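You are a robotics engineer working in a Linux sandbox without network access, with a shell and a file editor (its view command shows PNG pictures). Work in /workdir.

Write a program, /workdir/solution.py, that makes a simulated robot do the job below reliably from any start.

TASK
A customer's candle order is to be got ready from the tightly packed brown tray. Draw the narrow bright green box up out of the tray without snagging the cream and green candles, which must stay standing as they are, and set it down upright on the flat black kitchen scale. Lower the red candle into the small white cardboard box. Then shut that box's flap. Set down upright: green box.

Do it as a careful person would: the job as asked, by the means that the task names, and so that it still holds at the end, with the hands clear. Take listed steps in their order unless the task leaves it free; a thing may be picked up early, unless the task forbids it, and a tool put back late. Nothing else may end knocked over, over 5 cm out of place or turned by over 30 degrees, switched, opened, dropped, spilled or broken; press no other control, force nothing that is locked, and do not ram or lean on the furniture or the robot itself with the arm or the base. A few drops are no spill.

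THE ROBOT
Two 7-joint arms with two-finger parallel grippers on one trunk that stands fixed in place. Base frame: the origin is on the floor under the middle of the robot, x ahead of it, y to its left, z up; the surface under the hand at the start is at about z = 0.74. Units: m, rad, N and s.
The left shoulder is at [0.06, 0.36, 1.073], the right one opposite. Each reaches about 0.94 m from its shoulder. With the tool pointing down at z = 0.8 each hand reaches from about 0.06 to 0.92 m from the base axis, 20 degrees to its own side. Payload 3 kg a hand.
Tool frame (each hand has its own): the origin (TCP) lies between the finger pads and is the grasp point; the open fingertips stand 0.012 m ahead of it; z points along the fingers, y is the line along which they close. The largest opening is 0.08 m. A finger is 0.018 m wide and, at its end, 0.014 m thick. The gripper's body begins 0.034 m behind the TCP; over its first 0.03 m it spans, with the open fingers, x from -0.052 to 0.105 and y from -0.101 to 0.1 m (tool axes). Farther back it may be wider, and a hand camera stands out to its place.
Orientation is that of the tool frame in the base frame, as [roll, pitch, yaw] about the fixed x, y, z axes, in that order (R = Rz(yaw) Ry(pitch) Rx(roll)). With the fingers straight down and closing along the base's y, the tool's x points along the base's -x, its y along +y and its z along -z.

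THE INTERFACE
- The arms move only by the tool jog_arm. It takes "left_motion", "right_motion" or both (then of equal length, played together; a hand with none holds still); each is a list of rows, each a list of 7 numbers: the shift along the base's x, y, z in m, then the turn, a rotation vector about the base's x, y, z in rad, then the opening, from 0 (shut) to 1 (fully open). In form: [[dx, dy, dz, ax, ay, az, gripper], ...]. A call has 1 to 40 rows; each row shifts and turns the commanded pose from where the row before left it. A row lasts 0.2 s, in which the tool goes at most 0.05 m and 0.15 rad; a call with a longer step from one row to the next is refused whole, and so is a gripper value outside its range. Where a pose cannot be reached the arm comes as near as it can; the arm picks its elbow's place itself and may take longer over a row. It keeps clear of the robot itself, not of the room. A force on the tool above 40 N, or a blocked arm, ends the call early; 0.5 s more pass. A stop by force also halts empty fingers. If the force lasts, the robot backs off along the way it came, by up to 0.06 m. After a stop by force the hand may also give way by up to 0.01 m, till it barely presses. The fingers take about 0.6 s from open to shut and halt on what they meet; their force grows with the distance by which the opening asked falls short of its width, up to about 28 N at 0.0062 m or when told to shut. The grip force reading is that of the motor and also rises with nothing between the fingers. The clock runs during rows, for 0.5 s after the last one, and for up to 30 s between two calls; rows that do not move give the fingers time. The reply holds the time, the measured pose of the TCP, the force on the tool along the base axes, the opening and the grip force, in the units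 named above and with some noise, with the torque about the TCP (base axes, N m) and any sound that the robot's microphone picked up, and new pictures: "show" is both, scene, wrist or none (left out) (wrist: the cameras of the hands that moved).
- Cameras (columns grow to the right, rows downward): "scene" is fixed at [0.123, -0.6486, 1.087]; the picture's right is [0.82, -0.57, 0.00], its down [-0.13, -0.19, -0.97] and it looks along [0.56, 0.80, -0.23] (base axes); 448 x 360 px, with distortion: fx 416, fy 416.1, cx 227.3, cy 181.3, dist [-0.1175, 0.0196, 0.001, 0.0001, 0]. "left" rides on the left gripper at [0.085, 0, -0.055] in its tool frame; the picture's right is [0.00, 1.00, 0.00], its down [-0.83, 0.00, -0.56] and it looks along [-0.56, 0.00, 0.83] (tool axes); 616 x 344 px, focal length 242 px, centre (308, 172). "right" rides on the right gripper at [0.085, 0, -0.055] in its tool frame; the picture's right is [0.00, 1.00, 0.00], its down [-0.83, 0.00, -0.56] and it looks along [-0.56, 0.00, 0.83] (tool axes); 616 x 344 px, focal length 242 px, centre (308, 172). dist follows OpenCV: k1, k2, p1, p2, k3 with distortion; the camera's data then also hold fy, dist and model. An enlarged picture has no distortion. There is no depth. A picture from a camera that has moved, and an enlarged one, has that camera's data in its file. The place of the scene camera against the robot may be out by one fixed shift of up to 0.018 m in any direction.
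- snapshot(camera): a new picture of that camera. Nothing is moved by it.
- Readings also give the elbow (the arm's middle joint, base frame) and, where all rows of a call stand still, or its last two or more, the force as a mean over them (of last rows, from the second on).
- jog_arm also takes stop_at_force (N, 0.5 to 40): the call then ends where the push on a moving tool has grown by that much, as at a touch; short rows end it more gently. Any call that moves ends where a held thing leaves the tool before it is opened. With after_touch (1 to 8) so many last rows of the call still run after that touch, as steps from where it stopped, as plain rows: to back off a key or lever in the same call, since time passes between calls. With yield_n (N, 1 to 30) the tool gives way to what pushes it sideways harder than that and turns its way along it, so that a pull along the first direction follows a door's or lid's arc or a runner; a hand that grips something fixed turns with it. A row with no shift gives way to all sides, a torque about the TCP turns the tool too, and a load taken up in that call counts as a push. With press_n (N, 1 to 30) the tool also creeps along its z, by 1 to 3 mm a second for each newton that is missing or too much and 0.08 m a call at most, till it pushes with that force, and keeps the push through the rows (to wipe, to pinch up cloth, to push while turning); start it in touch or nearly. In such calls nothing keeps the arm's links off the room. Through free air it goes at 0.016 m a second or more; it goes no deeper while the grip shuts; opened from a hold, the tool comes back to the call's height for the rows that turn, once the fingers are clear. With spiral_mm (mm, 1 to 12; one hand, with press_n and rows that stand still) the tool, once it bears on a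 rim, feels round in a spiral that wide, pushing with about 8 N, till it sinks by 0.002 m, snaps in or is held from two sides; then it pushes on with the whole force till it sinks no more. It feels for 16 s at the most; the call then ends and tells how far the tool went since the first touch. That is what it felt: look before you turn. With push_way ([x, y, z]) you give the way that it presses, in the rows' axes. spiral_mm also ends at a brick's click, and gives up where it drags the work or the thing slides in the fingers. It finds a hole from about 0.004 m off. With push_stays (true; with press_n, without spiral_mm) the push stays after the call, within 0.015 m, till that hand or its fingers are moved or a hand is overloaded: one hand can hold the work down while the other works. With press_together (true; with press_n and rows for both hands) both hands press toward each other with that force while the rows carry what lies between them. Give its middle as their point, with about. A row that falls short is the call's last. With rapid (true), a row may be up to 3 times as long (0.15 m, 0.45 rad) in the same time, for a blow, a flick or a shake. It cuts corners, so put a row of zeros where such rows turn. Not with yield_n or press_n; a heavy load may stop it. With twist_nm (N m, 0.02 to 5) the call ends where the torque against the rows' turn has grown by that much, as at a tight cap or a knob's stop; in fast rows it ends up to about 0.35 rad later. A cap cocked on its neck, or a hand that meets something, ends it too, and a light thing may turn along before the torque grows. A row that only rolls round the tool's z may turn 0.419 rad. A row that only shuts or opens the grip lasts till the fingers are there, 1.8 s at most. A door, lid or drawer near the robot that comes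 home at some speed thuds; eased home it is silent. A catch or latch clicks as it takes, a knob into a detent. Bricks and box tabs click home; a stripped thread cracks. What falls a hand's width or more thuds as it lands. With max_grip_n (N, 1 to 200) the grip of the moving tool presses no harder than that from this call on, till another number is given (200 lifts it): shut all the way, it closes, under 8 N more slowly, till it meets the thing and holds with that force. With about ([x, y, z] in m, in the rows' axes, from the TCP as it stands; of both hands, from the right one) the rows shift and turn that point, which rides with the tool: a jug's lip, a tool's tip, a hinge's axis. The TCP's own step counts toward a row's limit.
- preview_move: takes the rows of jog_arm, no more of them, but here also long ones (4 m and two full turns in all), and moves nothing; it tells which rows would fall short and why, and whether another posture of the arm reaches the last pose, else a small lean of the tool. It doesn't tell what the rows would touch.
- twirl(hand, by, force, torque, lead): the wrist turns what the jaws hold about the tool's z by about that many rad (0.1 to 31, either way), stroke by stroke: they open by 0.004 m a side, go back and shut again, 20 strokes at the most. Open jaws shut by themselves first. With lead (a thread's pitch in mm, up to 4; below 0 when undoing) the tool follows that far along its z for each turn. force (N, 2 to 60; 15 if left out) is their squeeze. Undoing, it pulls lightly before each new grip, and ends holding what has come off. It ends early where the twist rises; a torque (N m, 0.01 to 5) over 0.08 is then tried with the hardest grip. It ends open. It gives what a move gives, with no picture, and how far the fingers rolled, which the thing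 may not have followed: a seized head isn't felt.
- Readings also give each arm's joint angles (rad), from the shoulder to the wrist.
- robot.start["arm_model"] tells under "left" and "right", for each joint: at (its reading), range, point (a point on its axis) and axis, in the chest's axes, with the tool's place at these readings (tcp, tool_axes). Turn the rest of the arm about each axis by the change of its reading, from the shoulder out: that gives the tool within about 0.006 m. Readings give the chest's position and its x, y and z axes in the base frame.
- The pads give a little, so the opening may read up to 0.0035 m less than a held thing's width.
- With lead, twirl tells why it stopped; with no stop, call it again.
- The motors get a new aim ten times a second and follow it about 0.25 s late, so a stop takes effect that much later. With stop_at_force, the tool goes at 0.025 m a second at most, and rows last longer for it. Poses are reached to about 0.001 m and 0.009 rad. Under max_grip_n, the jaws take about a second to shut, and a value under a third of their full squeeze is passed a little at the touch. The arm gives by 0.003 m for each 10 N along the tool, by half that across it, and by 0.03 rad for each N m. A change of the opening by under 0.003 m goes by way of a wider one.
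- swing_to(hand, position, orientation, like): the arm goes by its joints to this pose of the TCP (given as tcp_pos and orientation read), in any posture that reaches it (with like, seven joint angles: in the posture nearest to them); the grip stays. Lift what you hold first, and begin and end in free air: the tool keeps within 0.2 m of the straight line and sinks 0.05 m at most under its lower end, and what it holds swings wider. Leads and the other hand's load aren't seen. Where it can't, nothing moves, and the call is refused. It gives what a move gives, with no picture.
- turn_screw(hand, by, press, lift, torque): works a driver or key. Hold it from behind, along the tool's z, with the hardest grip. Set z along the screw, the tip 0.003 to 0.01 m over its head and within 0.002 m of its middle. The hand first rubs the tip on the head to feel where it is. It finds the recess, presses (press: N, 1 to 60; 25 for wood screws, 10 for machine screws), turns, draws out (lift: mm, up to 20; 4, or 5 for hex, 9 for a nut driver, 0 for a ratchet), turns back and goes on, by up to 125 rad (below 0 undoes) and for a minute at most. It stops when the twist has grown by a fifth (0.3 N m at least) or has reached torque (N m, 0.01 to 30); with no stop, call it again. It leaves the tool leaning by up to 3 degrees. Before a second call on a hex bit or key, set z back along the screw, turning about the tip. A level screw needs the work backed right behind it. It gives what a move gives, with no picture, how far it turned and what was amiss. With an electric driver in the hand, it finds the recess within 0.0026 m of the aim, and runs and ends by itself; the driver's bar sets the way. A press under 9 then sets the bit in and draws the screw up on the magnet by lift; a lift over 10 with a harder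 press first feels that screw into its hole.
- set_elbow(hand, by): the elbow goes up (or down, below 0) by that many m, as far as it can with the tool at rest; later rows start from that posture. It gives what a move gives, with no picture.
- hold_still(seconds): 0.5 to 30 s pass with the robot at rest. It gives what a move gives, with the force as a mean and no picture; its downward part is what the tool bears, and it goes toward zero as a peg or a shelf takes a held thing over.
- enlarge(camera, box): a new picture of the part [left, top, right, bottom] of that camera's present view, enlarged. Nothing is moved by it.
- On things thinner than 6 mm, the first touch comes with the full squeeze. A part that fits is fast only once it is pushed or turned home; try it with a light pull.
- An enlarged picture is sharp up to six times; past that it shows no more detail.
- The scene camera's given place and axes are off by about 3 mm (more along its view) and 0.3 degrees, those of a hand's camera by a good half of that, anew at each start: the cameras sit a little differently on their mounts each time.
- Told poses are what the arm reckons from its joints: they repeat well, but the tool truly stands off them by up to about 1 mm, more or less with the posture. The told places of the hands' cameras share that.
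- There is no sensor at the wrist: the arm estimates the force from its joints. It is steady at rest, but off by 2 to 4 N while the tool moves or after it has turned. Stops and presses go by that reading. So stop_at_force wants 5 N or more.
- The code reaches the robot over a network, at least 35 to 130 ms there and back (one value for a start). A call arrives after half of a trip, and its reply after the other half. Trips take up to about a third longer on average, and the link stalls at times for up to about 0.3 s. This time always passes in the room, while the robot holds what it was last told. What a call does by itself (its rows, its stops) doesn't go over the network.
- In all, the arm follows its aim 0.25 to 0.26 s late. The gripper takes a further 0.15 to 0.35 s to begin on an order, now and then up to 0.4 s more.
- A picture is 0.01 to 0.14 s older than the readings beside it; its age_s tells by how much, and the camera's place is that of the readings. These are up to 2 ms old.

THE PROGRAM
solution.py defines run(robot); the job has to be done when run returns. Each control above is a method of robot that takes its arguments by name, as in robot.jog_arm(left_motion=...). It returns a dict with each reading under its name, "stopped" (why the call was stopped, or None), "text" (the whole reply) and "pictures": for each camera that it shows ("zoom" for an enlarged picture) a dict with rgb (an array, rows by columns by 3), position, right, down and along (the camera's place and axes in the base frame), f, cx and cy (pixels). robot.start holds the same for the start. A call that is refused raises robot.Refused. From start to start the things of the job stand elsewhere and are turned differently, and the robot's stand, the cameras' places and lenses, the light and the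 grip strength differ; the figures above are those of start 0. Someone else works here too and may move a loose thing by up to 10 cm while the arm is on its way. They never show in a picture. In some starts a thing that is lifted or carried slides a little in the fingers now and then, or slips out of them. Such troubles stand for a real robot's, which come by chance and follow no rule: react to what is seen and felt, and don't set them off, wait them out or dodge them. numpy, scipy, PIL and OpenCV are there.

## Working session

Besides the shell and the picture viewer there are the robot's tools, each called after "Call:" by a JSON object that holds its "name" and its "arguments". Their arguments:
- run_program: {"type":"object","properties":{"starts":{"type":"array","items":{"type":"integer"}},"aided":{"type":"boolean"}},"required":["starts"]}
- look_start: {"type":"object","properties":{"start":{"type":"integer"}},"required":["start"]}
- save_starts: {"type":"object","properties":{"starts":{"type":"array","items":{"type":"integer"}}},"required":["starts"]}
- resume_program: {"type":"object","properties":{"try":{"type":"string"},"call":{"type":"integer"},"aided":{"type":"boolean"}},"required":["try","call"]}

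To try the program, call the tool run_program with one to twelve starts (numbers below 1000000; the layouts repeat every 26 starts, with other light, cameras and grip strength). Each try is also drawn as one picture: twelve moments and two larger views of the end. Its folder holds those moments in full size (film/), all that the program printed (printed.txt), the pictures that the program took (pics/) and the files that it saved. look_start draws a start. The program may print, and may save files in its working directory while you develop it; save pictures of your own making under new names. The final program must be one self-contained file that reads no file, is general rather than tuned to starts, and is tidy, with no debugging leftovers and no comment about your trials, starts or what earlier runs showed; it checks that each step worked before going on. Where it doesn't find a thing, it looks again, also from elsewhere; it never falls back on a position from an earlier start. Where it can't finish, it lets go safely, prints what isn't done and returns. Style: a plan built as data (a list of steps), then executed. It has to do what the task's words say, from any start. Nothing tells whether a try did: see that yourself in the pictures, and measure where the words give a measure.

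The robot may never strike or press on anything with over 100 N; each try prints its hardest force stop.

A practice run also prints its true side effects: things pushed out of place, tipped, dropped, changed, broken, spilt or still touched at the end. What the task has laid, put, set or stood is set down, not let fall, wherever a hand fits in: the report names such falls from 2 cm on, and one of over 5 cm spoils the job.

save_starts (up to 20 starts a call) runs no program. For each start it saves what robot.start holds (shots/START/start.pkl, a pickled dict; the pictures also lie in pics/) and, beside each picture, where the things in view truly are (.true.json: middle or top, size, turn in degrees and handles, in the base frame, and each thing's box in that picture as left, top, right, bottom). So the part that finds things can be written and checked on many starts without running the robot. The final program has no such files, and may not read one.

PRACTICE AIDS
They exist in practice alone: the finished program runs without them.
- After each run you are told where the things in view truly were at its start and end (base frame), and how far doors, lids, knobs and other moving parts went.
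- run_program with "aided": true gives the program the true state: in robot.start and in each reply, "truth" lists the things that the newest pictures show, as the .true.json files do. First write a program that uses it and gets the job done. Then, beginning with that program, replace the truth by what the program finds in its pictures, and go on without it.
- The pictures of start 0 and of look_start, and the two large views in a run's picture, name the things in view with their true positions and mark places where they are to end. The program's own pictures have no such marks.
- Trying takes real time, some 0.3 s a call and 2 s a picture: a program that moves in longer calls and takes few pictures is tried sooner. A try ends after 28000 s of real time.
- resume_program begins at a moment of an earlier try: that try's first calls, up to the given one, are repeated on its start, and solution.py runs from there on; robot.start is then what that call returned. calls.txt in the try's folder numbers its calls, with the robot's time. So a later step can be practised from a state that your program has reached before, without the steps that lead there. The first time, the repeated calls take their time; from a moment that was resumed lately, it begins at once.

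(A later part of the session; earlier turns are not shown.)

```bash
cd /workdir && ls && wc -l src/*.py && cat src/a_head.py src/c_arms.py
```

```text
dev
pics
runs
shots
solution.py
src
src_v1
start0
view
  133 src/a_head.py
  301 src/b_vision.py
  168 src/c_arms.py
  389 src/d_steps.py
  991 total
"""Get a candle order ready: green box onto the scale, red candle into the white box, flap shut.

The job is the list PLAN at the end of this file. Each step finds its things in the pictures of
the hand cameras, acts, and checks the result; a step that is upset starts over with a new look.
"""
from collections import namedtuple
from itertools import product

import cv2
import numpy as np
from scipy.optimize import least_squares
from scipy.spatial.transform import Rotation

UP = np.array([0.0, 0.0, 1.0])
DEGREE = np.pi / 180

# The things of the job (m).
TABLE = 0.74
TRAY_FLOOR = TABLE + 0.004
TRAY_RIM = TABLE + 0.05
GREEN_BOX = np.array([0.16, 0.06, 0.165])
CANDLE_RADIUS = 0.03
RED_HEIGHT = 0.07
CREAM_TOP = TRAY_FLOOR + 0.09
GREEN_CANDLE_TOP = TRAY_FLOOR + 0.11
WICK = 0.01
SCALE = np.array([0.22, 0.17])
SCALE_TOP = TABLE + 0.018
BOX_OPENING = np.array([0.079, 0.129])
BOX_FLOOR = TABLE + 0.003
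BOX_RIM = TABLE + 0.085
CARD = 0.003
HINGE_BACK = 0.0425
HINGE_HEIGHT = TABLE + 0.09
FLAP_LENGTH = 0.071

# The hand (m, tool axes) and the arm.
FULL_OPENING = 0.08
FINGERTIP = 0.012
FINGER_WIDTH = 0.018
PALM_BACK = 0.034
PALM_WIDTH = 0.04
CAMERA = np.array([0.085, 0.0, -0.055])
CAMERA_TILT = 34 * DEGREE
SHOULDERS = {"left": np.array([0.06, 0.36, 1.073]), "right": np.array([0.06, -0.36, 1.073])}
MIDDLE_YAW = {"left": 110 * DEGREE, "right": 250 * DEGREE}
WRIST_BACK = 0.207
WRIST_OFFSET = 0.088
ARM_LENGTH = 0.719
CLEAR_HEIGHT = 1.0

# Colours: ranges of hue (degrees), saturation and value.
LIME = ((68, 102), (0.42, 1.0), (0.06, 1.0))
RED = ((-14, 12), (0.55, 1.0), (0.07, 1.0))
GLOSSY_RED = ((-20, 13), (0.2, 1.0), (0.04, 1.0))
CREAM = ((22, 70), (0.04, 0.42), (0.35, 1.0))
DARK_GREEN = ((95, 165), (0.28, 1.0), (0.08, 1.0))

Pose = namedtuple("Pose", "at axes")
Spot = namedtuple("Spot", "at yaw")
Aim = namedtuple("Aim", "at yaw lean")


class Setback(Exception):
    """Something went otherwise than planned; the step may start over."""


# ---------------------------------------------------------------- geometry

def heading(yaw):
    return np.array([np.cos(yaw), np.sin(yaw), 0.0])


def turn(vector):
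    return Rotation.from_rotvec(vector).as_matrix()


def wrapped(angle, period=2 * np.pi):
    return (angle + period / 2) % period - period / 2


def nearest(angle, to, period=2 * np.pi):
    return to + wrapped(angle - to, period)


def at_height(point, z):
    return np.array([point[0], point[1], z])


def apart(a, b):
    """Level distance between two points."""
    return float(np.hypot(a[0] - b[0], a[1] - b[1]))


def yaw_of(vector):
    return float(np.arctan2(vector[1], vector[0]))


def tool_axes(yaw, lean):
    """Fingers down with the hand's camera toward yaw; a lean above zero lowers the camera."""
    return turn(UP * yaw) @ np.diag([1.0, -1.0, -1.0]) @ turn([0.0, -lean, 0.0])


def raised(aim, by):
    return aim._replace(at=aim.at + UP * by)


def viewing(camera, yaw, tilt):
    """The aim that puts the camera at a place, looking away from yaw by tilt from straight down."""
    lean = tilt - CAMERA_TILT
    return Aim(np.asarray(camera) - tool_axes(yaw, lean) @ CAMERA, yaw, lean)


def facing(target, yaw, tilt, distance):
    return viewing(target + distance * (heading(yaw) * np.sin(tilt) + UP * np.cos(tilt)), yaw, tilt)


def cuboid(size, bevel=0.0012):
    corners = np.array(list(product((-1, 1), repeat=3)))
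    return np.vstack([corners * (size / 2 - bevel * (1 - axis)) for axis in np.eye(3)])


def cylinder(radius, height, bevel=0.0015):
    ring = np.array([heading(a) for a in np.linspace(0, 2 * np.pi, 32, endpoint=False)])
    return np.vstack([ring * (radius - inset) + side * UP * (height / 2 - bevel + inset)
                      for side in (-1, 1) for inset in (0.0, bevel)])


GREEN_SOLID = cuboid(GREEN_BOX)
RED_SOLID = cylinder(CANDLE_RADIUS, RED_HEIGHT)
ON_ITS_SIDE = turn([0.0, np.pi / 2, 0.0])


# ---------------------------------------------------------------- the hands

class Load:
    """A thing between the pads, where it may slide downward. The hand keeps its lean meanwhile."""

    def __init__(self, hand, thing, pose):
        self.hand, self.thing, self.taken_at = hand, thing, hand.aim
        back = turn(-UP * hand.aim.yaw)
        self.shape = thing.solid @ (back @ pose.axes).T
        self.offset = back @ (pose.at - hand.tool.at) * (1, 0, 1)
        self.level_in_tool = hand.tool.axes.T @ back.T
        self.width, self.slide = np.ptp(self.shape[:, 1]), 0.0
        self.at_first = self.measure()

    def measure(self):
        view, tool = self.hand.look(), self.hand.tool
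        axes = tool.axes @ self.level_in_tool

        def pose_of(slide):
            return Pose(tool.at + axes @ (self.offset - UP * slide), axes)

        for mask in self.thing.patches(view)[:1]:
            (slide,), fit = fit_solid(view, mask, self.shape, pose_of, [self.slide], 300.0)
            NOTE("held", fit, slide * 1000)  #DEV
            if fit > 0.25:
                return slide
        return None

    def update(self):
        """See how far the thing has slid since it was gripped."""
        now = self.measure()
        if now is not None and self.at_first is not None:
            self.slide = max(now - self.at_first, 0.0)

    @property
    def hang(self):
        """How far the thing's foot is below the pads."""
        return self.slide - self.offset[2] - self.shape[:, 2].min()

    def aim_over(self, point, yaw):
        """The aim at which the thing's foot is centred on the point."""
        return Aim(point - self.offset[0] * heading(yaw) + UP * self.hang, yaw, self.taken_at.lean)


class Hand:
    """One arm with its gripper and its camera."""

    TURN_PER_ROW = 0.12
    ROWS_PER_CALL = 40
    THINNEST_LOAD = 0.045

    def __init__(self, robot, side):
        self.robot, self.side, self.readings = robot, side, robot.start
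        self.opening, self.load = FULL_OPENING, None

    @property
    def tool(self):
        return Pose(np.array(self.readings[self.side + "_tcp_pos"]),
                    Rotation.from_euler("xyz", self.readings[self.side + "_orientation"]).as_matrix())

    @property
    def aim(self):
        at, axes = self.tool
        return Aim(at, self.within_turn(yaw_of(axes[:, 1]) + np.pi / 2), -np.arcsin(axes[2, 0]))

    @property
    def width(self):
        return self.readings[self.side + "_opening"]

    def within_turn(self, yaw, period=2 * np.pi):
        return nearest(yaw, MIDDLE_YAW[self.side], period)

    def reach_to_spare(self, aim):
        along = tool_axes(aim.yaw, aim.lean)[:, 2]
        wrist = aim.at - WRIST_BACK * along - SHOULDERS[self.side]
        return ARM_LENGTH - np.hypot(np.linalg.norm(np.cross(wrist, along)) - WRIST_OFFSET, wrist @ along)

    def look(self):
        return View(self.robot.snapshot(camera=self.side)["pictures"][self.side])

    def jog(self, steps, **options):
        """Play rows of shift and turn; returns why they were stopped, or None."""
        rows = [[*map(float, step), self.opening / FULL_OPENING] for step in steps]
        for first in range(0, len(rows), self.ROWS_PER_CALL):
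            motion = {self.side + "_motion": rows[first:first + self.ROWS_PER_CALL]}
            self.readings = self.robot.jog_arm(**motion, **options)
            if self.readings["stopped"]:
                break
        if self.load and self.width < self.THINNEST_LOAD:
            lost, self.load = self.load, None
            raise Setback(f"the {lost.thing.name} has slipped out of the fingers")
        return self.readings["stopped"]

    def steps_through(self, aims, pace):
        poses, last = [self.tool], self.aim
        for aim in aims:
            aim = aim._replace(yaw=self.within_turn(aim.yaw))
            angle = np.hypot(aim.yaw - last.yaw, aim.lean - last.lean)
            count = int(np.ceil(max(np.linalg.norm(aim.at - last.at) / pace, angle / self.TURN_PER_ROW) - 0.05))
            for share in np.linspace(0, 1, count + 1)[1:]:
                at, yaw, lean = (a + share * (b - a) for a, b in zip(last, aim))
                poses.append(Pose(at, tool_axes(yaw, lean)))
            last = aim
        return [np.r_[b.at - a.at, Rotation.from_matrix(b.axes @ a.axes.T).as_rotvec()]
                for a, b in zip(poses, poses[1:])]

    def move(self, *aims, pace=0.035, leeway=0.008):
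        """Go through free air from aim to aim, pace metres to a row, and come to rest."""
        stopped = self.jog(self.steps_through(aims, pace) + [np.zeros(6)])
        if stopped:
            raise Setback(f"the {self.side} arm was stopped: {stopped}")
        NOTE("short", 1000 * np.linalg.norm(self.tool.at - aims[-1].at)) if np.linalg.norm(self.tool.at - aims[-1].at) > 0.003 else 0  #DEV
        if np.linalg.norm(self.tool.at - aims[-1].at) > leeway:
            raise Setback(f"the {self.side} hand falls short of its aim")

    def travel(self, aim, **manner):
        """Go to an aim; sideways only at the higher of the two levels, or above the things."""
        now = self.aim
        level = min(max(now.at[2], aim.at[2]), CLEAR_HEIGHT)
        self.move(*(raised(end, max(level - end.at[2], 0.0)) for end in (now, aim)), aim, **manner)

    def go_near(self, aim):
        """Travel to a place for looking or waiting, which need not be reached exactly."""
        self.travel(aim, leeway=0.1)

    def look_from(self, aim):
        self.go_near(aim)
        return self.look()

    def rise_to(self, z, pace=0.02):
        if self.tool.at[2] < z:
            self.move(raised(self.aim, z - self.tool.at[2]), pace=pace)

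    def feel(self, aim, pace, force):
        """Go slowly toward an aim; tells whether something was touched on the way."""
        return bool(self.jog(self.steps_through([aim], pace) + [np.zeros(6)], stop_at_force=force))

    def open_to(self, opening):
        self.opening, self.load = opening, None
        self.jog(np.zeros((5, 6)))

    def take(self, thing, pose):
        self.open_to(0.0)
        load = Load(self, thing, pose)
        if abs(self.width - load.width) > 0.006:
            raise Setback(f"the fingers have not closed on the {thing.name}")
        self.load = load

    def release(self):
        self.open_to(min(max(self.width + 0.008, 0.066), FULL_OPENING))

    def lower_to(self, aim, pace=0.003):
        """Lower the load till it rests or the aim is reached; tells whether it rests."""
        for leeway in (0.017, 0.034):
            touched = self.feel(aim, pace, 6)
            NOTE("touch", touched, 1000 * (self.tool.at[2] - aim.at[2]))  #DEV
            if self.tool.at[2] - aim.at[2] < leeway:
                return touched
        raise Setback(f"something is in the way of the {self.load.thing.name}")

    def put_back(self):
        """Stand the load where it was taken from."""
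        rest = raised(self.load.taken_at, self.load.slide)
        self.travel(rest._replace(at=at_height(rest.at, self.tool.at[2])), pace=0.02)
        self.lower_to(raised(rest, -0.009), 0.005)
        self.release()
```

```bash
cd /workdir && cat src/d_steps.py
```

```text
# ---------------------------------------------------------------- keeping track of the things

Thing = namedtuple("Thing", "name find patches solid", defaults=(None, None))
GREEN = Thing("green box", find_green_box, lime_patches, GREEN_SOLID)
CANDLE = Thing("red candle", find_red_candle, glossy_red_patches, RED_SOLID)
KITCHEN_SCALE = Thing("scale", find_scale)
WHITE_BOX = Thing("white box", find_white_box)

# Where each hand's camera surveys the table from, one place after the other: x, y and tilt.
SURVEY_HEIGHT = 1.2
SURVEYS = {
    "right": [(0.45, -0.12, 18), (0.55, -0.22, 18), (0.38, -0.25, 10), (0.56, -0.08, 30)],
    "left": [(0.55, 0.14, 4), (0.5, 0.1, 28), (0.46, 0.26, 4), (0.6, 0.05, 10), (0.38, 0.12, 10)],
}
RESTS = {"right": (0.4, -0.33, 16), "left": (0.38, 0.3, 16)}


def survey_aim(x, y, tilt):
    return viewing([x, y, SURVEY_HEIGHT], np.pi, tilt * DEGREE)


class Job:
    """The two hands, and where their cameras have last seen the things."""

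    def __init__(self, robot):
        self.left, self.right = Hand(robot, "left"), Hand(robot, "right")
        self.places, self.blocked_yaws, self.new_grips_left, self.sweep_from = {}, [], 2, None

    def locate(self, thing, hand):
        """A thing's place; if it isn't known, the hand looks from one viewpoint after the other."""
        for viewpoint in SURVEYS[hand.side]:
            if self.places.get(thing.name) is None:
                self.places[thing.name] = thing.find(hand.look_from(survey_aim(*viewpoint)), self.places)
                NOTE("locate", thing.name, self.places[thing.name])  #DEV
        if self.places[thing.name] is None:
            raise Setback(f"the {thing.name} is nowhere to be seen")
        return self.places[thing.name]

    def sight(self, thing, view, leeway=np.inf):
        """A thing's place in a new picture; a setback if it has shifted by more than the leeway."""
        before = self.places[thing.name]
        now = self.places[thing.name] = thing.find(view, self.places)
        NOTE("sight", thing.name, now)  #DEV
        if now is None:
            raise Setback(f"the {thing.name} is no longer where it was")
        turned = 0.0 if None in (now.yaw, before.yaw) else abs(wrapped(now.yaw - before.yaw, np.pi))
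        if apart(now.at, before.at) + 0.06 * turned > leeway:
            raise Setback(f"the {thing.name} has been moved")
        return now


def lift_hands(job):
    """Bring both hands up and back, away from whatever stands on the table."""
    for hand in (job.left, job.right):
        at = hand.tool.at
        hand.move(hand.aim._replace(at=np.array([min(at[0], 0.47), at[1], max(at[2], 1.17)])))
    job.left.go_near(survey_aim(*RESTS["left"]))


def draw_up(job, hand):
    """Straight up, till the load's foot is above the candles; a load that has slid is taken anew."""
    load = hand.load
    hand.rise_to(load.taken_at.at[2] + 0.015, pace=0.004)
    for _ in range(2):
        hand.rise_to(GREEN_CANDLE_TOP + WICK + 0.008 + load.hang, pace=0.01)
        load.update()
        if load.slide < 0.003:
            return
        if load.slide > 0.008 and job.new_grips_left:
            job.new_grips_left -= 1
            hand.put_back()
            raise Setback(f"the {load.thing.name} has slid in the fingers")


# ---------------------------------------------------------------- the green box

def green_grasp(hand, box):
    """Across the middle of the top, leaning no more than the arm's reach asks for."""
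    yaw = hand.within_turn(box.yaw, np.pi)
    for lean in DEGREE * np.arange(0, 31, 5):
        depth = PALM_BACK * np.cos(lean) - PALM_WIDTH / 2 * np.sin(lean) - 0.006
        grasp = Aim(box.at + UP * (GREEN_BOX[2] / 2 - depth), yaw, lean)
        if min(hand.reach_to_spare(grasp), hand.reach_to_spare(raised(grasp, 0.13))) > 0.02:
            break
    return grasp


def sight_green_box(job, height, back, leeway):
    hand = job.right
    grasp = green_grasp(hand, job.locate(GREEN, hand))
    hand.travel(raised(grasp._replace(at=grasp.at + back * heading(grasp.yaw)), height))
    return job.sight(GREEN, hand.look(), leeway)


def go_over_green_box(job):
    job.locate(KITCHEN_SCALE, job.right)
    sight_green_box(job, 0.14, 0.02, np.inf)


def watch_scale(job):
    """Put the left camera where it sees the scale from the side, past the right hand."""
    job.left.go_near(facing(job.locate(KITCHEN_SCALE, job.left).at, 115 * DEGREE, 42 * DEGREE, 0.46))


def grip_green_box(job):
    hand = job.right
    box = sight_green_box(job, 0.09, 0.01, 0.015)
    sight_green_box(job, 0.045, 0.0, 0.02)
    if hand.feel(green_grasp(hand, box), 0.005, 8):
        raise Setback("the fingers touched something beside the green box")
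    job.places[GREEN.name] = None
    hand.take(GREEN, Pose(box.at, turn(UP * hand.aim.yaw)))


def draw_up_green_box(job):
    draw_up(job, job.right)


def set_green_box_on_scale(job):
    hand, load = job.right, job.right.load
    watch_scale(job)
    scale = job.sight(KITCHEN_SCALE, job.left.look())

    def standing():
        return load.aim_over(at_height(scale.at, SCALE_TOP), nearest(scale.yaw, load.taken_at.yaw, np.pi))

    over_candles = GREEN_CANDLE_TOP + WICK + 0.025 - SCALE_TOP
    above = raised(standing(), over_candles)
    hand.move(hand.aim._replace(at=at_height(0.9 * hand.tool.at + 0.1 * above.at, above.at[2])), above, pace=0.025)
    job.sight(KITCHEN_SCALE, job.left.look(), 0.025)
    load.update()
    hand.travel(raised(standing(), 0.03), pace=0.02)
    load.update()
    if not hand.lower_to(raised(standing(), -0.009)):
        raise Setback("nothing is under the green box")
    hand.open_to(FULL_OPENING)


def check_green_box(job):
    hand, scale = job.right, job.places[KITCHEN_SCALE.name]
    hand.move(raised(hand.aim, 0.05), raised(hand.aim._replace(at=hand.tool.at + 0.02 * heading(hand.aim.yaw)), 0.15),
              pace=0.02)
    box = find_green_box(hand.look(), job.places)
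    NOTE("check green", box)  #DEV
    if box is None or apart(box.at, scale.at) > 0.035:
        raise Setback("the green box does not stand on the scale")
    hand.go_near(survey_aim(*RESTS["right"]))


# ---------------------------------------------------------------- the red candle

# This lean keeps the back of the hand off the open flap; the depth leaves the wick clear of the palm.
CANDLE_LEAN = 15 * DEGREE
CANDLE_DEPTH = 0.022

# Points on the underside of the open hand: palm, the block behind it, camera and fingers.
HAND_POINTS = np.array([
    *product((-0.02, 0.0, 0.02), np.linspace(-0.102, 0.102, 21), [-PALM_BACK]),
    *product((-0.052, -0.036), (-0.016, 0.0, 0.016), [-0.043]),
    *[(x, y, z) for x, z in ((0.075, -0.06), (0.085, -0.053), (0.094, -0.047), (0.102, -0.058), (0.11, -0.07))
      for y in (-0.013, 0.0, 0.013)],
    *product((-0.01, 0.01), (-0.062, -0.052, -0.04, 0.04, 0.052, 0.062), [FINGERTIP]),
])


def room_for_hand(aim, tops):
    """The least distance between the hand at this aim and the candles with these tops."""
    points = aim.at + HAND_POINTS @ tool_axes(aim.yaw, aim.lean).T
    room = 0.02
    for top in tops:
        beside = np.linalg.norm(points[:, :2] - top[:2], axis=1) - CANDLE_RADIUS
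        room = min(room, np.maximum(beside, points[:, 2] - top[2]).min())
    return room


def candle_grasp(job, candle, tops):
    """The aim and the candle's axes in the grip, turned to where its neighbours leave the most room."""
    if candle.yaw is None:
        at = candle.at + UP * (RED_HEIGHT / 2 - CANDLE_DEPTH)
        grasps = [(Aim(at, yaw, CANDLE_LEAN), np.eye(3)) for yaw in DEGREE * np.arange(80, 261, 2)]
    else:
        across, end_to_end = candle.at + UP * 0.005, candle.at + UP * 0.015
        grasps = [(Aim(at, job.left.within_turn(candle.yaw + quarters * np.pi / 2), CANDLE_LEAN),
                   turn(UP * candle.yaw) @ ON_ITS_SIDE) for quarters, at in enumerate((across, end_to_end) * 2)]

    def merit(grasp):
        aim = grasp[0]
        blocked = sum(abs(wrapped(aim.yaw - yaw, np.pi)) < 15 * DEGREE for yaw in job.blocked_yaws)
        return (min(room_for_hand(aim, tops), job.left.reach_to_spare(aim))
                - 0.006 * abs(aim.yaw - np.pi) - 0.03 * blocked)

    return max(grasps, key=merit)


def over_hinge(box):
    """The aim from which the camera looks into the white box and sees its flap as well."""
    return facing(hinge_of(box), box.yaw, 10 * DEGREE, 0.24)


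def inspect_white_box(job):
    hand = job.left
    box = job.locate(WHITE_BOX, hand)
    view = hand.look_from(facing(box.at + 0.015 * heading(box.yaw), np.pi, 0.0, 0.28))
    box = job.sight(WHITE_BOX, view, 0.05)
    if find_flap(view, box, 50, 140)[0] < 80 * DEGREE:
        raise Setback("the flap is not open wide enough")


def grip_red_candle(job):
    hand = job.left
    candle = job.locate(CANDLE, hand)
    view = hand.look_from(viewing(candle.at + [-0.155, 0.02, 0.28], np.pi, 35 * DEGREE))
    candle = job.sight(CANDLE, view, 0.05)
    tops = find_candles(view, candle.at)
    grasp, axes = candle_grasp(job, candle, tops)
    NOTE("grasp", grasp.yaw / DEGREE, room_for_hand(grasp, tops), hand.reach_to_spare(grasp), len(tops))  #DEV
    for height in (0.12, 0.06):
        hand.travel(raised(grasp, height), pace=0.025)
        job.sight(CANDLE, hand.look(), 0.008)
    # Wide open, a finger would land on the tray's rim: narrow the grip for the last of the way.
    if not hand.feel(grasp._replace(at=at_height(grasp.at, TRAY_RIM + 0.019)), 0.005, 6):
        hand.open_to(np.ptp(RED_SOLID @ axes.T @ heading(grasp.yaw + np.pi / 2)) + 0.006)
        hand.feel(grasp, 0.004, 6)
    if hand.tool.at[2] - grasp.at[2] > (0.014 if candle.yaw is None else 0.005):
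        job.blocked_yaws.append(grasp.yaw)
        raise Setback("the hand touched something beside the red candle")
    job.places[CANDLE.name] = None
    hand.take(CANDLE, Pose(candle.at, axes))


def lift_red_candle(job):
    draw_up(job, job.left)


def lower_candle_into_box(job):
    hand, load = job.left, job.left.load
    box = job.locate(WHITE_BOX, hand)

    def standing():
        return load.aim_over(at_height(box.at + 0.002 * heading(box.yaw), BOX_FLOOR), box.yaw)

    over_flap = HINGE_HEIGHT + FLAP_LENGTH + 0.03 - BOX_FLOOR
    above = raised(standing()._replace(at=standing().at + 0.015 * heading(box.yaw)), over_flap)
    halfway = Aim(at_height((hand.tool.at + above.at) / 2, above.at[2]),
                  (hand.aim.yaw + hand.within_turn(above.yaw)) / 2, CANDLE_LEAN)
    hand.move(halfway, above, pace=0.025)
    box = job.sight(WHITE_BOX, hand.look(), 0.02)
    load.update()
    hand.travel(raised(standing(), BOX_RIM + 0.02 - BOX_FLOOR), pace=0.02)
    box = job.sight(WHITE_BOX, hand.look(), 0.008)
    load.update()
    hand.move(raised(standing(), BOX_RIM + 0.012 - BOX_FLOOR), pace=0.005)
    # The palm has to stay above the rim, and so has the fingers' flare when they are far apart.
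    lowest = max(standing().at[2] - 0.009, BOX_RIM - (0.029 if load.width < 0.065 else 0.017))
    hand.lower_to(standing()._replace(at=at_height(standing().at, lowest)))
    hand.release()


def check_red_candle(job):
    hand = job.left
    hand.rise_to(HINGE_HEIGHT + FLAP_LENGTH + 0.03, pace=0.012)
    view = hand.look_from(over_hinge(job.locate(WHITE_BOX, hand)))
    box = job.sight(WHITE_BOX, view)
    middles = [view.meet(mask, BOX_FLOOR + RED_HEIGHT) for mask in red_patches(view)]
    if not any(middle is not None and (np.abs(turn(-UP * box.yaw) @ (middle - box.at))[:2] < BOX_OPENING / 2).all()
               for middle in middles):
        raise Setback("the red candle is not in the white box")


# ---------------------------------------------------------------- the flap

OVER_FLAP = HINGE_HEIGHT + FLAP_LENGTH + 0.035


def behind_flap(box, angle):
    """The aim at which the fingertips lie against the outside of the flap, near its lip."""
    toward = heading(box.yaw)
    along, outward = toward * np.cos(angle) + UP * np.sin(angle), UP * np.cos(angle) - toward * np.sin(angle)
    touch = hinge_of(box) + along * (FLAP_LENGTH - 0.015) + outward * CARD
    return Aim(touch - toward * FINGER_WIDTH / 2 + UP * FINGERTIP, box.yaw, 0.0)


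def reach_behind_flap(job):
    hand = job.left
    hand.opening = FULL_OPENING / 2
    view = hand.look_from(over_hinge(job.locate(WHITE_BOX, hand)))
    box = job.sight(WHITE_BOX, view, 0.03)
    job.sweep_from = max(find_flap(view, box, 70, 140)[0], np.pi / 2) + 25 * DEGREE
    hand.travel(Aim(at_height(behind_flap(box, job.sweep_from).at, OVER_FLAP), box.yaw, -26 * DEGREE))
    job.sight(WHITE_BOX, hand.look(), 0.008)


def shut_flap(job):
    """Fold the flap over along its arc, and ease it down onto its seat."""
    hand, box = job.left, job.places[WHITE_BOX.name]
    arc = [behind_flap(box, angle) for angle in np.linspace(job.sweep_from, 6 * DEGREE, 10)]
    hand.opening = FULL_OPENING / 2
    hand.move(raised(arc[0], OVER_FLAP - arc[0].at[2]), arc[0], pace=0.012)
    hand.move(*arc[1:], pace=0.004)
    shut = behind_flap(box, 0.0)
    touched = hand.feel(raised(shut, -0.006), 0.0004, 5)
    NOTE("flap touch", touched, 1000 * (hand.tool.at[2] - shut.at[2]))  #DEV
    if not touched or hand.tool.at[2] > shut.at[2] + 0.005:
        raise Setback("the flap did not come down on its seat")


def check_flap(job):
    hand, box = job.left, job.places[WHITE_BOX.name]
    hand.rise_to(hand.tool.at[2] + 0.04, pace=0.008)
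    hand.opening = FULL_OPENING
    angle, contrast = find_flap(hand.look_from(facing(box.at, box.yaw, 35 * DEGREE, 0.24)), box, 0, 100)
    if angle > 7 * DEGREE or contrast < 0.4:
        raise Setback("the flap is not shut")


def clear_hands(job):
    for hand in (job.left, job.right):
        hand.go_near(survey_aim(*RESTS[hand.side]))


# ---------------------------------------------------------------- the plan

# After a setback the plan goes on at `again`, or repeats the step if a hand still has its load.
Step = namedtuple("Step", "name action again")
PLAN = [
    Step("lift the hands", lift_hands, lift_hands),
    Step("find the scale and the green box", go_over_green_box, go_over_green_box),
    Step("keep the scale in view", watch_scale, watch_scale),
    Step("grip the green box", grip_green_box, go_over_green_box),
    Step("draw the green box up out of the tray", draw_up_green_box, go_over_green_box),
    Step("set the green box upright on the scale", set_green_box_on_scale, go_over_green_box),
    Step("see that the green box stands on the scale", check_green_box, go_over_green_box),
    Step("find the white box open", inspect_white_box, inspect_white_box),
    Step("grip the red candle", grip_red_candle, grip_red_candle),
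    Step("lift the red candle", lift_red_candle, grip_red_candle),
    Step("lower the red candle into the white box", lower_candle_into_box, check_red_candle),
    Step("see that the red candle is in the white box", check_red_candle, inspect_white_box),
    Step("reach behind the flap", reach_behind_flap, reach_behind_flap),
    Step("shut the flap", shut_flap, reach_behind_flap),
    Step("see that the flap is shut", check_flap, shut_flap),
    Step("take the hands clear", clear_hands, clear_hands),
]
TRIES_PER_STEP = 5


def back_off(job):
    """After a setback: an empty hand opens, and both get clear of the things."""
    for hand in (job.left, job.right):
        if not hand.load and hand.opening == 0:
            hand.release()
        hand.rise_to(CLEAR_HEIGHT, pace=0.012)
        if not hand.load:
            hand.opening = FULL_OPENING


def let_go(job):
    """Put what a hand still holds back where it was taken from."""
    for hand in (job.left, job.right):
        if hand.load:
            hand.put_back()
    back_off(job)


def run(robot):
    job, troubles = Job(robot), (Setback, robot.Refused)
    actions, tries, index = [step.action for step in PLAN], [0] * len(PLAN), 0
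    while index < len(PLAN) and tries[index] < TRIES_PER_STEP:
        step = PLAN[index]
        NOTE("STEP", step.name)  #DEV
        try:
            step.action(job)
            index += 1
        except troubles as trouble:
            print(f"{step.name}: {trouble}")
            tries[index] += 1
            try:
                back_off(job)
            except troubles as trouble:
                print(f"backing off: {trouble}")
            if tries[index] < TRIES_PER_STEP and not (job.left.load or job.right.load):
                index = actions.index(step.again)
    if index == len(PLAN):
        print("done: the green box stands on the scale, the red candle is in the white box, its flap is shut")
        return
    try:
        let_go(job)
    except troubles as trouble:
        print(f"letting go: {trouble}")
    print("not done: " + "; ".join(step.name for step in PLAN[index:]))
```

```bash
cd /workdir && cat src/b_vision.py; cat dev/upset.py; cat dev/build.sh; cat dev/ed.py
```

```text
# ---------------------------------------------------------------- pictures

class View:
    """One picture of a hand camera, with the means to relate it to the room."""

    FINGER_ROW = 232

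    def __init__(self, picture):
        rgb = cv2.GaussianBlur(picture["rgb"].astype(np.float32) / 255, (0, 0), 0.6)
        self.position = np.asarray(picture["position"], float)
        lens = np.array([[picture["f"], 0, picture["cx"] - 0.5],
                         [0, picture["f"], picture["cy"] - 0.5], [0, 0, 1]])
        self.camera = lens @ np.array([picture["right"], picture["down"], picture["along"]])
        self.hsv = cv2.cvtColor(rgb, cv2.COLOR_RGB2HSV)
        self.shade = np.log(rgb.mean(axis=2) + 0.04)
        self.height, self.width = self.shade.shape
        self.clear = np.zeros_like(self.shade)
        self.clear[:self.FINGER_ROW] = 1

    def colour(self, ranges):
        (low, high), (pale, rich), (dark, bright) = ranges
        hue, saturation, value = self.hsv.transpose(2, 0, 1)
        return (((hue - low) % 360 <= high - low) & (saturation >= pale) & (saturation <= rich)
                & (value >= dark) & (value <= bright)).astype(np.uint8)

    def project(self, points):
        p = (np.asarray(points) - self.position) @ self.camera.T
        return p[..., :2] / np.maximum(p[..., 2:], 0.004)

    def meet(self, mask, z):
        """Where the ray through the middle of a patch meets the level z, if within the arms' reach."""
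        row, column = np.argwhere(mask).mean(axis=0)
        ray = np.linalg.solve(self.camera, [column, row, 1.0])
        point = self.position + ray * (z - self.position[2]) / min(ray[2], -1e-6)
        return point if 0.2 < point[0] < 1.0 and abs(point[1]) < 0.55 else None

    def sample(self, image, pixels):
        pixels = pixels.astype(np.float32)
        return cv2.remap(image, pixels[None, :, 0], pixels[None, :, 1], cv2.INTER_LINEAR)[0]

    def flatten(self, image, spot, cells, step):
        """The image as a map of the spot's level: rows run along its yaw, columns to the left."""
        ahead, left = heading(spot.yaw) * step, heading(spot.yaw + np.pi / 2) * step
        corner = spot.at - ahead * cells[0] - left * cells[1] - self.position
        warp = self.camera @ np.column_stack([left, ahead, corner])
        return cv2.warpPerspective(image.astype(np.float32), warp, (2 * cells[1] + 1, 2 * cells[0] + 1),
                                   flags=cv2.INTER_LINEAR | cv2.WARP_INVERSE_MAP)


def softened(contrast, scale):
    return contrast / (np.abs(contrast) + scale)


def widened(mask, size):
    return cv2.dilate(mask, np.ones((size, size), np.uint8))


def patches(mask, least, thinnest=3):
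    """The larger connected parts of a mask, largest first."""
    mask = cv2.morphologyEx(mask, cv2.MORPH_OPEN, np.ones((thinnest, thinnest), np.uint8))
    _, labels, stats, _ = cv2.connectedComponentsWithStats(mask)
    areas = stats[1:, cv2.CC_STAT_AREA]
    return [(labels == 1 + k).astype(np.uint8) for k in np.argsort(-areas)[:3] if areas[k] >= least]


def lime_patches(view):
    """Bright green patches, without the green candles' dim flanks that take on their colour."""
    found = []
    for rough in patches(view.colour(LIME), 400):
        hue, _, value = np.median(view.hsv[rough > 0], axis=0)
        lit = view.colour(((hue - 13, hue + 7), (0.27, 1.0), (0.58 * value, 1.0)))
        shaded = view.colour(((hue - 6, hue + 3), (0.48, 0.72), (0.3 * value, 1.0)))
        parts = patches((lit | shaded) & widened(rough, 9), rough.sum() / 12, 5)
        found += [sum(parts)] if parts else []
    return found


def red_patches(view):
    return patches(view.colour(RED), 80)


def glossy_red_patches(view):
    """The red candle from close by, where the glare on its top belongs to it."""
    return patches(view.colour(GLOSSY_RED), 2000, 5)


# ---------------------------------------------------------------- the green box and the candles

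def outline_of(view, solid, pose):
    pixels = view.project(pose.at + solid @ pose.axes.T).astype(np.float32)
    return cv2.convexHull(pixels)[:, 0].astype(float)


def beyond(outline, points):
    """How far each point lies outside a convex outline, in pixels; below zero inside it."""
    sides = np.roll(outline, -1, axis=0) - outline
    normals = sides[:, ::-1] * (1, -1) / (np.linalg.norm(sides, axis=1, keepdims=True) + 1e-9)
    return (points @ normals.T - (normals * outline).sum(axis=1)).max(axis=1)


def fit_solid(view, mask, solid, pose_of, start, firmness):
    """Lay a solid's outline round a patch, of which other things may hide parts.

    pose_of makes a pose from the numbers that are fitted. Returns those numbers and how well the
    patch bears the outline out, from 0 to 1.
    """
    contours, _ = cv2.findContours(mask, cv2.RETR_EXTERNAL, cv2.CHAIN_APPROX_NONE)
    edge = np.vstack(contours)[:, 0].astype(float)
    edge = edge[((edge > 1) & (edge < (view.width - 2, view.height - 2))).all(axis=1)]
    start = numbers = np.asarray(start, float)
    if len(edge) < 20:
        return numbers, 0.0
    points = edge[::max(1, len(edge) // 200)]

    def misfit(values, leeway):
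        gap = beyond(outline_of(view, solid, pose_of(values)), points) + 0.5
        gap = gap / (1 + (gap / leeway) ** 2) ** np.where(gap > 0, 0.25, 0.5)
        return np.concatenate([gap, firmness * (values - start)])

    def slope(values, leeway):
        return np.column_stack([(misfit(values + d, leeway) - misfit(values - d, leeway)) / 2e-4
                                for d in 1e-4 * np.eye(len(values))])

    for leeway in (10.0, 1.5):
        numbers = least_squares(misfit, numbers, slope, args=(leeway,), x_scale=0.01, max_nfev=15).x
    outline = outline_of(view, solid, pose_of(numbers))
    corners = [np.round(np.clip(outline, -1e4, 1e4)).astype(np.int32)]
    drawn = cv2.polylines(np.zeros_like(mask), corners, True, 1)
    filled = cv2.fillPoly(np.zeros_like(mask), corners, 1)
    tolerance = max(1.8, np.sqrt(mask.sum()) / 50)
    borne_out = (np.abs(beyond(outline, edge) + 0.5) < tolerance).sum() / max(drawn.sum(), 1)
    covered = (mask & filled).sum() / max(filled.sum(), 1)
    spilled = (mask > filled).sum() / mask.sum()
    return numbers, float((min(borne_out, 1.0) + covered) / 2 - 3 * spilled)


def find_solid(view, masks, solid, stances, least):
    """The best fit of a resting solid. A stance is (height of its middle, axes, yaws to try)."""
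    best, quality = None, least
    for mask, (z, axes, yaws), hidden in product(masks, stances, (0.0, 0.5)):
        guess = view.meet(mask, z + hidden * (z - TABLE))
        if guess is None:
            continue

        def pose_of(numbers, z=z, axes=axes):
            return Pose(at_height(numbers, z), turn(UP * numbers[2] * 10) @ axes)

        for yaw in yaws:
            numbers, fit = fit_solid(view, mask, solid, pose_of, [guess[0], guess[1], yaw / 10], 1.0)
            if fit > quality:
                best, quality = pose_of(numbers), fit
    NOTE("solid", quality)  #DEV
    return best


def find_green_box(view, known):
    """Middle and long direction of the green box, standing in the tray or on the scale."""
    masks, yaws, scale = lime_patches(view), DEGREE * np.arange(-90, 90, 45), known.get("scale")
    pose = find_solid(view, masks, GREEN_SOLID, [(TRAY_FLOOR + GREEN_BOX[2] / 2, np.eye(3), yaws)], 0.45)
    if scale and (pose is None or apart(pose.at, scale.at) < SCALE[1] / 2):
        pose = find_solid(view, masks, GREEN_SOLID, [(SCALE_TOP + GREEN_BOX[2] / 2, np.eye(3), yaws)], 0.45)
        pose = pose if pose and apart(pose.at, scale.at) < SCALE[0] / 2 else None
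    return pose and Spot(pose.at, yaw_of(pose.axes[:, 0]))


def find_red_candle(view, known):
    """Middle of the red candle; its yaw is None while it stands, else that of its axis."""
    masks = red_patches(view)
    standing = (TRAY_FLOOR + RED_HEIGHT / 2, np.eye(3), [0.0])
    lying = (TRAY_FLOOR + CANDLE_RADIUS, ON_ITS_SIDE, DEGREE * np.arange(-90, 90, 45))
    pose = (find_solid(view, masks, RED_SOLID, [standing], 0.8)
            or find_solid(view, masks, RED_SOLID, [standing, lying], 0.45))
    return pose and Spot(pose.at, None if pose.axes[2, 2] > 0.5 else yaw_of(pose.axes[:, 2]))


def find_candles(view, around):
    """Tops of the cream and the green candles near a point."""
    step, cells, tops = 0.002, (100, 100), []
    radius = CANDLE_RADIUS / step
    rows, columns = np.mgrid[-18:19, -18:19]
    distance = np.hypot(rows, columns) + 1e-6
    disc = (distance < radius - 2) / (distance < radius - 2).sum()
    ring = np.exp(-(distance - radius + 0.3) ** 2)
    ring /= ring.sum() * distance ** 2
    for colour, z in ((CREAM, CREAM_TOP), (DARK_GREEN, GREEN_CANDLE_TOP)):
        spot = Spot(at_height(around, z), 0.0)
        filled = cv2.filter2D(view.flatten(view.colour(colour), spot, cells, step), -1, disc)
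        ahead, left = np.gradient(view.flatten(view.shade, spot, cells, step))
        strength = np.hypot(ahead, left) + 1e-6
        weight = softened(strength, 0.04) / strength ** 2
        rim = (cv2.filter2D((ahead ** 2 - left ** 2) * weight, -1, ring * (rows ** 2 - columns ** 2))
               + cv2.filter2D(2 * ahead * left * weight, -1, ring * 2 * rows * columns))
        score = rim * (filled > 0.8)
        while score.max() > 0.33:
            row, column = np.unravel_index(score.argmax(), score.shape)
            tops.append(spot.at + step * np.array([row - cells[0], column - cells[1], 0]))
            cv2.circle(score, (int(column), int(row)), int(1.7 * radius), 0, -1)
    return tops


# ---------------------------------------------------------------- the scale and the white box

def dark_within(inside, on, outside):
    return softened(outside - inside, 0.25)


def bright_rim(inside, on, outside):
    return softened(on - inside, 0.12) * (0.75 + 0.25 * softened(on - outside, 0.06))


Rectangle = namedtuple("Rectangle", "size z edge gap")
SCALE_SHAPE = Rectangle(SCALE, SCALE_TOP - 0.005, dark_within, 0.007)
RIM_SHAPE = Rectangle(BOX_OPENING + CARD, BOX_RIM, bright_rim, 0.0035)
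# A camera that sits a little off on its mount sees things slightly larger or smaller.
APPARENT_SIZES = np.linspace(0.96, 1.04, 7)


def rectangle_scores(view, usable, shape, spot, leeway, step, if_hidden):
    """For the rectangle tried all round the spot: how well all four of its sides show."""
    span, gap = round(leeway / step), round(shape.gap / step)
    halves = np.round(np.outer(APPARENT_SIZES, shape.size) / 2 / step).astype(int)
    cells = halves.max(axis=0) + span + gap
    shade = view.flatten(view.shade, spot, cells, step)
    valid = view.flatten(usable, spot, cells, step) > 0.99
    scores = np.ones((len(halves), 2 * span + 1, 2 * span + 1))
    for axis, side in product((0, 1), (-1, 1)):
        inside, outside = np.roll(shade, side * gap, axis), np.roll(shade, -side * gap, axis)
        seen = np.roll(valid, gap, axis) & np.roll(valid, -gap, axis)
        contrast = np.where(seen, shape.edge(inside, shade, outside), np.float32(if_hidden))
        length = int(0.44 * shape.size[1 - axis] / step) * 2 + 1
        mean = np.maximum(cv2.blur(contrast, (length, 1) if axis == 0 else (1, length)), 0.03)
        for score, half in zip(scores, halves):
            row, column = cells + side * half * (np.arange(2) == axis)
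            score *= mean[row - span:row + span + 1, column - span:column + span + 1]
    return scores.max(axis=0) ** 0.25


def find_rectangle(view, shape, near):
    """A level rectangle: in full view anywhere on the table, or partly hidden about where it was."""
    usable = view.clear * (1 - widened(view.colour(LIME) | view.colour(RED), 5))
    if near is None:
        spot, if_hidden, least, wide = Spot(np.array([0.6, 0.0, shape.z]), 0.0), 0.0, 0.56, (90, 2.5, 0.45)
    else:
        spot, if_hidden, least, wide = near, 0.25, 0.45, (40, 2.0, 0.13)
    for (sweep, pitch, leeway), step in ((wide, shape.gap / 2), ((2.4, 0.4, shape.gap), shape.gap / 7)):
        quality, at = 0.0, spot.at
        for yaw in spot.yaw + DEGREE * np.arange(-sweep, sweep + pitch / 2, pitch):
            score = rectangle_scores(view, usable, shape, Spot(at, yaw), leeway, step, if_hidden)
            if score.max() > quality:
                row, column = np.array(np.unravel_index(score.argmax(), score.shape)) - len(score) // 2
                middle = at + step * (row * heading(yaw) + column * heading(yaw + np.pi / 2))
                spot, quality = Spot(middle, yaw), score.max()
    NOTE("rectangle", quality)  #DEV
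    return spot if quality > least else None


def find_scale(view, known):
    """Middle and long direction of the scale."""
    return find_rectangle(view, SCALE_SHAPE, known.get("scale"))


def find_white_box(view, known):
    """Middle of the open box's rim; its yaw points from the hinge across the opening."""
    near = known.get("white box")
    rim = find_rectangle(view, RIM_SHAPE, near)
    if rim is None or near is not None:
        return rim
    either = [Spot(rim.at, wrapped(rim.yaw + half_turn)) for half_turn in (0.0, np.pi)]
    return max(either, key=lambda box: find_flap(view, box, 70, 130)[1])


def hinge_of(box):
    return at_height(box.at - heading(box.yaw) * HINGE_BACK, HINGE_HEIGHT)


def flap_contrast(view, box, angle):
    """How well the picture bears out the bright lip and the sides of a flap at this angle."""
    toward, across = heading(box.yaw), heading(box.yaw + np.pi / 2) * BOX_OPENING[1] / 2
    hinge = hinge_of(box)
    lip = hinge + FLAP_LENGTH * (toward * np.cos(angle) + UP * np.sin(angle))

    def rises(a, b, off):
        points = a + np.linspace(0.08, 0.92, 24)[:, None] * (b - a)
        pixels = view.project(points)
        normal = view.project(points + 0.01 * off) - pixels
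        normal /= np.linalg.norm(normal, axis=1, keepdims=True) + 1e-9
        profile = np.array([view.sample(view.shade, pixels + k * normal) for k in range(-3, 4)])
        return softened(profile[:-2] - profile[2:], 0.1) * view.sample(view.clear, pixels)

    sides = [np.abs(rises(hinge + side, lip + side, side)).mean(axis=1).max() for side in (across, -across)]
    return (2 * rises(lip - across, lip + across, toward).mean(axis=1).max() + sum(sides)) / 4


def find_flap(view, box, low=0, high=140):
    """The flap's angle (zero is shut) and how clearly it shows."""
    angles = DEGREE * np.arange(low, high + 1, 2)
    contrasts = [flap_contrast(view, box, angle) for angle in angles]
    NOTE("flap", angles[np.argmax(contrasts)] / DEGREE, max(contrasts))  #DEV
    return angles[np.argmax(contrasts)], max(contrasts)



# ---- practice upsets
_run2 = run
def run(robot):
    rng = np.random.default_rng(int(abs(robot.start["left_tcp_pos"][0]) * 1e4) + SEED)
    todo = {}
    if FAKE:
        todo = {"draw_up_green_box": "scale", "lift_red_candle": "white box", "check_red_candle": "white box"}
    state = {"drop": DROP}
    def upset(job, name):
        if name == "lift_red_candle" and state["drop"]:
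            state["drop"] = False
            hand = job.left
            at = hand.load.taken_at.at + np.array([rng.uniform(-0.04, 0.03), rng.uniform(-0.03, 0.0), 0]) if rng.random() < DROP else job.places["white box"].at + np.array([rng.uniform(0.1, 0.12), rng.uniform(0.0, 0.1), 0])
            yaw = rng.uniform(110, 250) * DEGREE
            hand.move(Aim(at_height(hand.tool.at, 0.96), yaw, -45 * DEGREE), Aim(at_height(at, 0.96), yaw, -45 * DEGREE), Aim(at_height(at, 0.885), yaw, -45 * DEGREE), leeway=1)
            hand.open_to(0.08); hand.rise_to(1.0)
            print("DROP")
            raise Setback("dropped on purpose")
        if name in todo:
            thing = todo.pop(name); r = job.places[thing]
            d = heading(rng.uniform(0, 6.28)) * rng.uniform(0.06, 0.1)
            job.places[thing] = Spot(r.at + d, r.yaw + rng.uniform(-0.35, 0.35))
            print("FAKE", thing, np.round(d * 1000))
    wrap = {}
    for s in PLAN:
        def action(job, f=s.action):
            f(job); upset(job, f.__name__)
        wrap[s.action] = action
    PLAN[:] = [Step(s.name, wrap[s.action], wrap[s.again]) for s in PLAN]
    _run2(robot)
#!/bin/bash
# dev/build.sh dev|final [extra]
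cd /workdir
if [ "$1" = final ]; then cat src/[a-z]_*.py | grep -v '#DEV$' > solution.py
else cat src/[a-z]_*.py dev/devtail.py $2 > solution.py; fi
python3 -c "import ast;ast.parse(open('solution.py').read())" && wc -l solution.py
def sub(path, old, new, count=1):
    s=open(path).read(); assert s.count(old)>=1, (path, old[:60]); open(path,'w').write(s.replace(old,new) if count==0 else s.replace(old,new,count))
def between(path, a, b, new):
    s=open(path).read(); i=s.index(a); j=s.index(b,i) if b else len(s); open(path,'w').write(s[:i]+new+s[j:])
H,V,A,S='src/a_head.py','src/b_vision.py','src/c_arms.py','src/d_steps.py'
```

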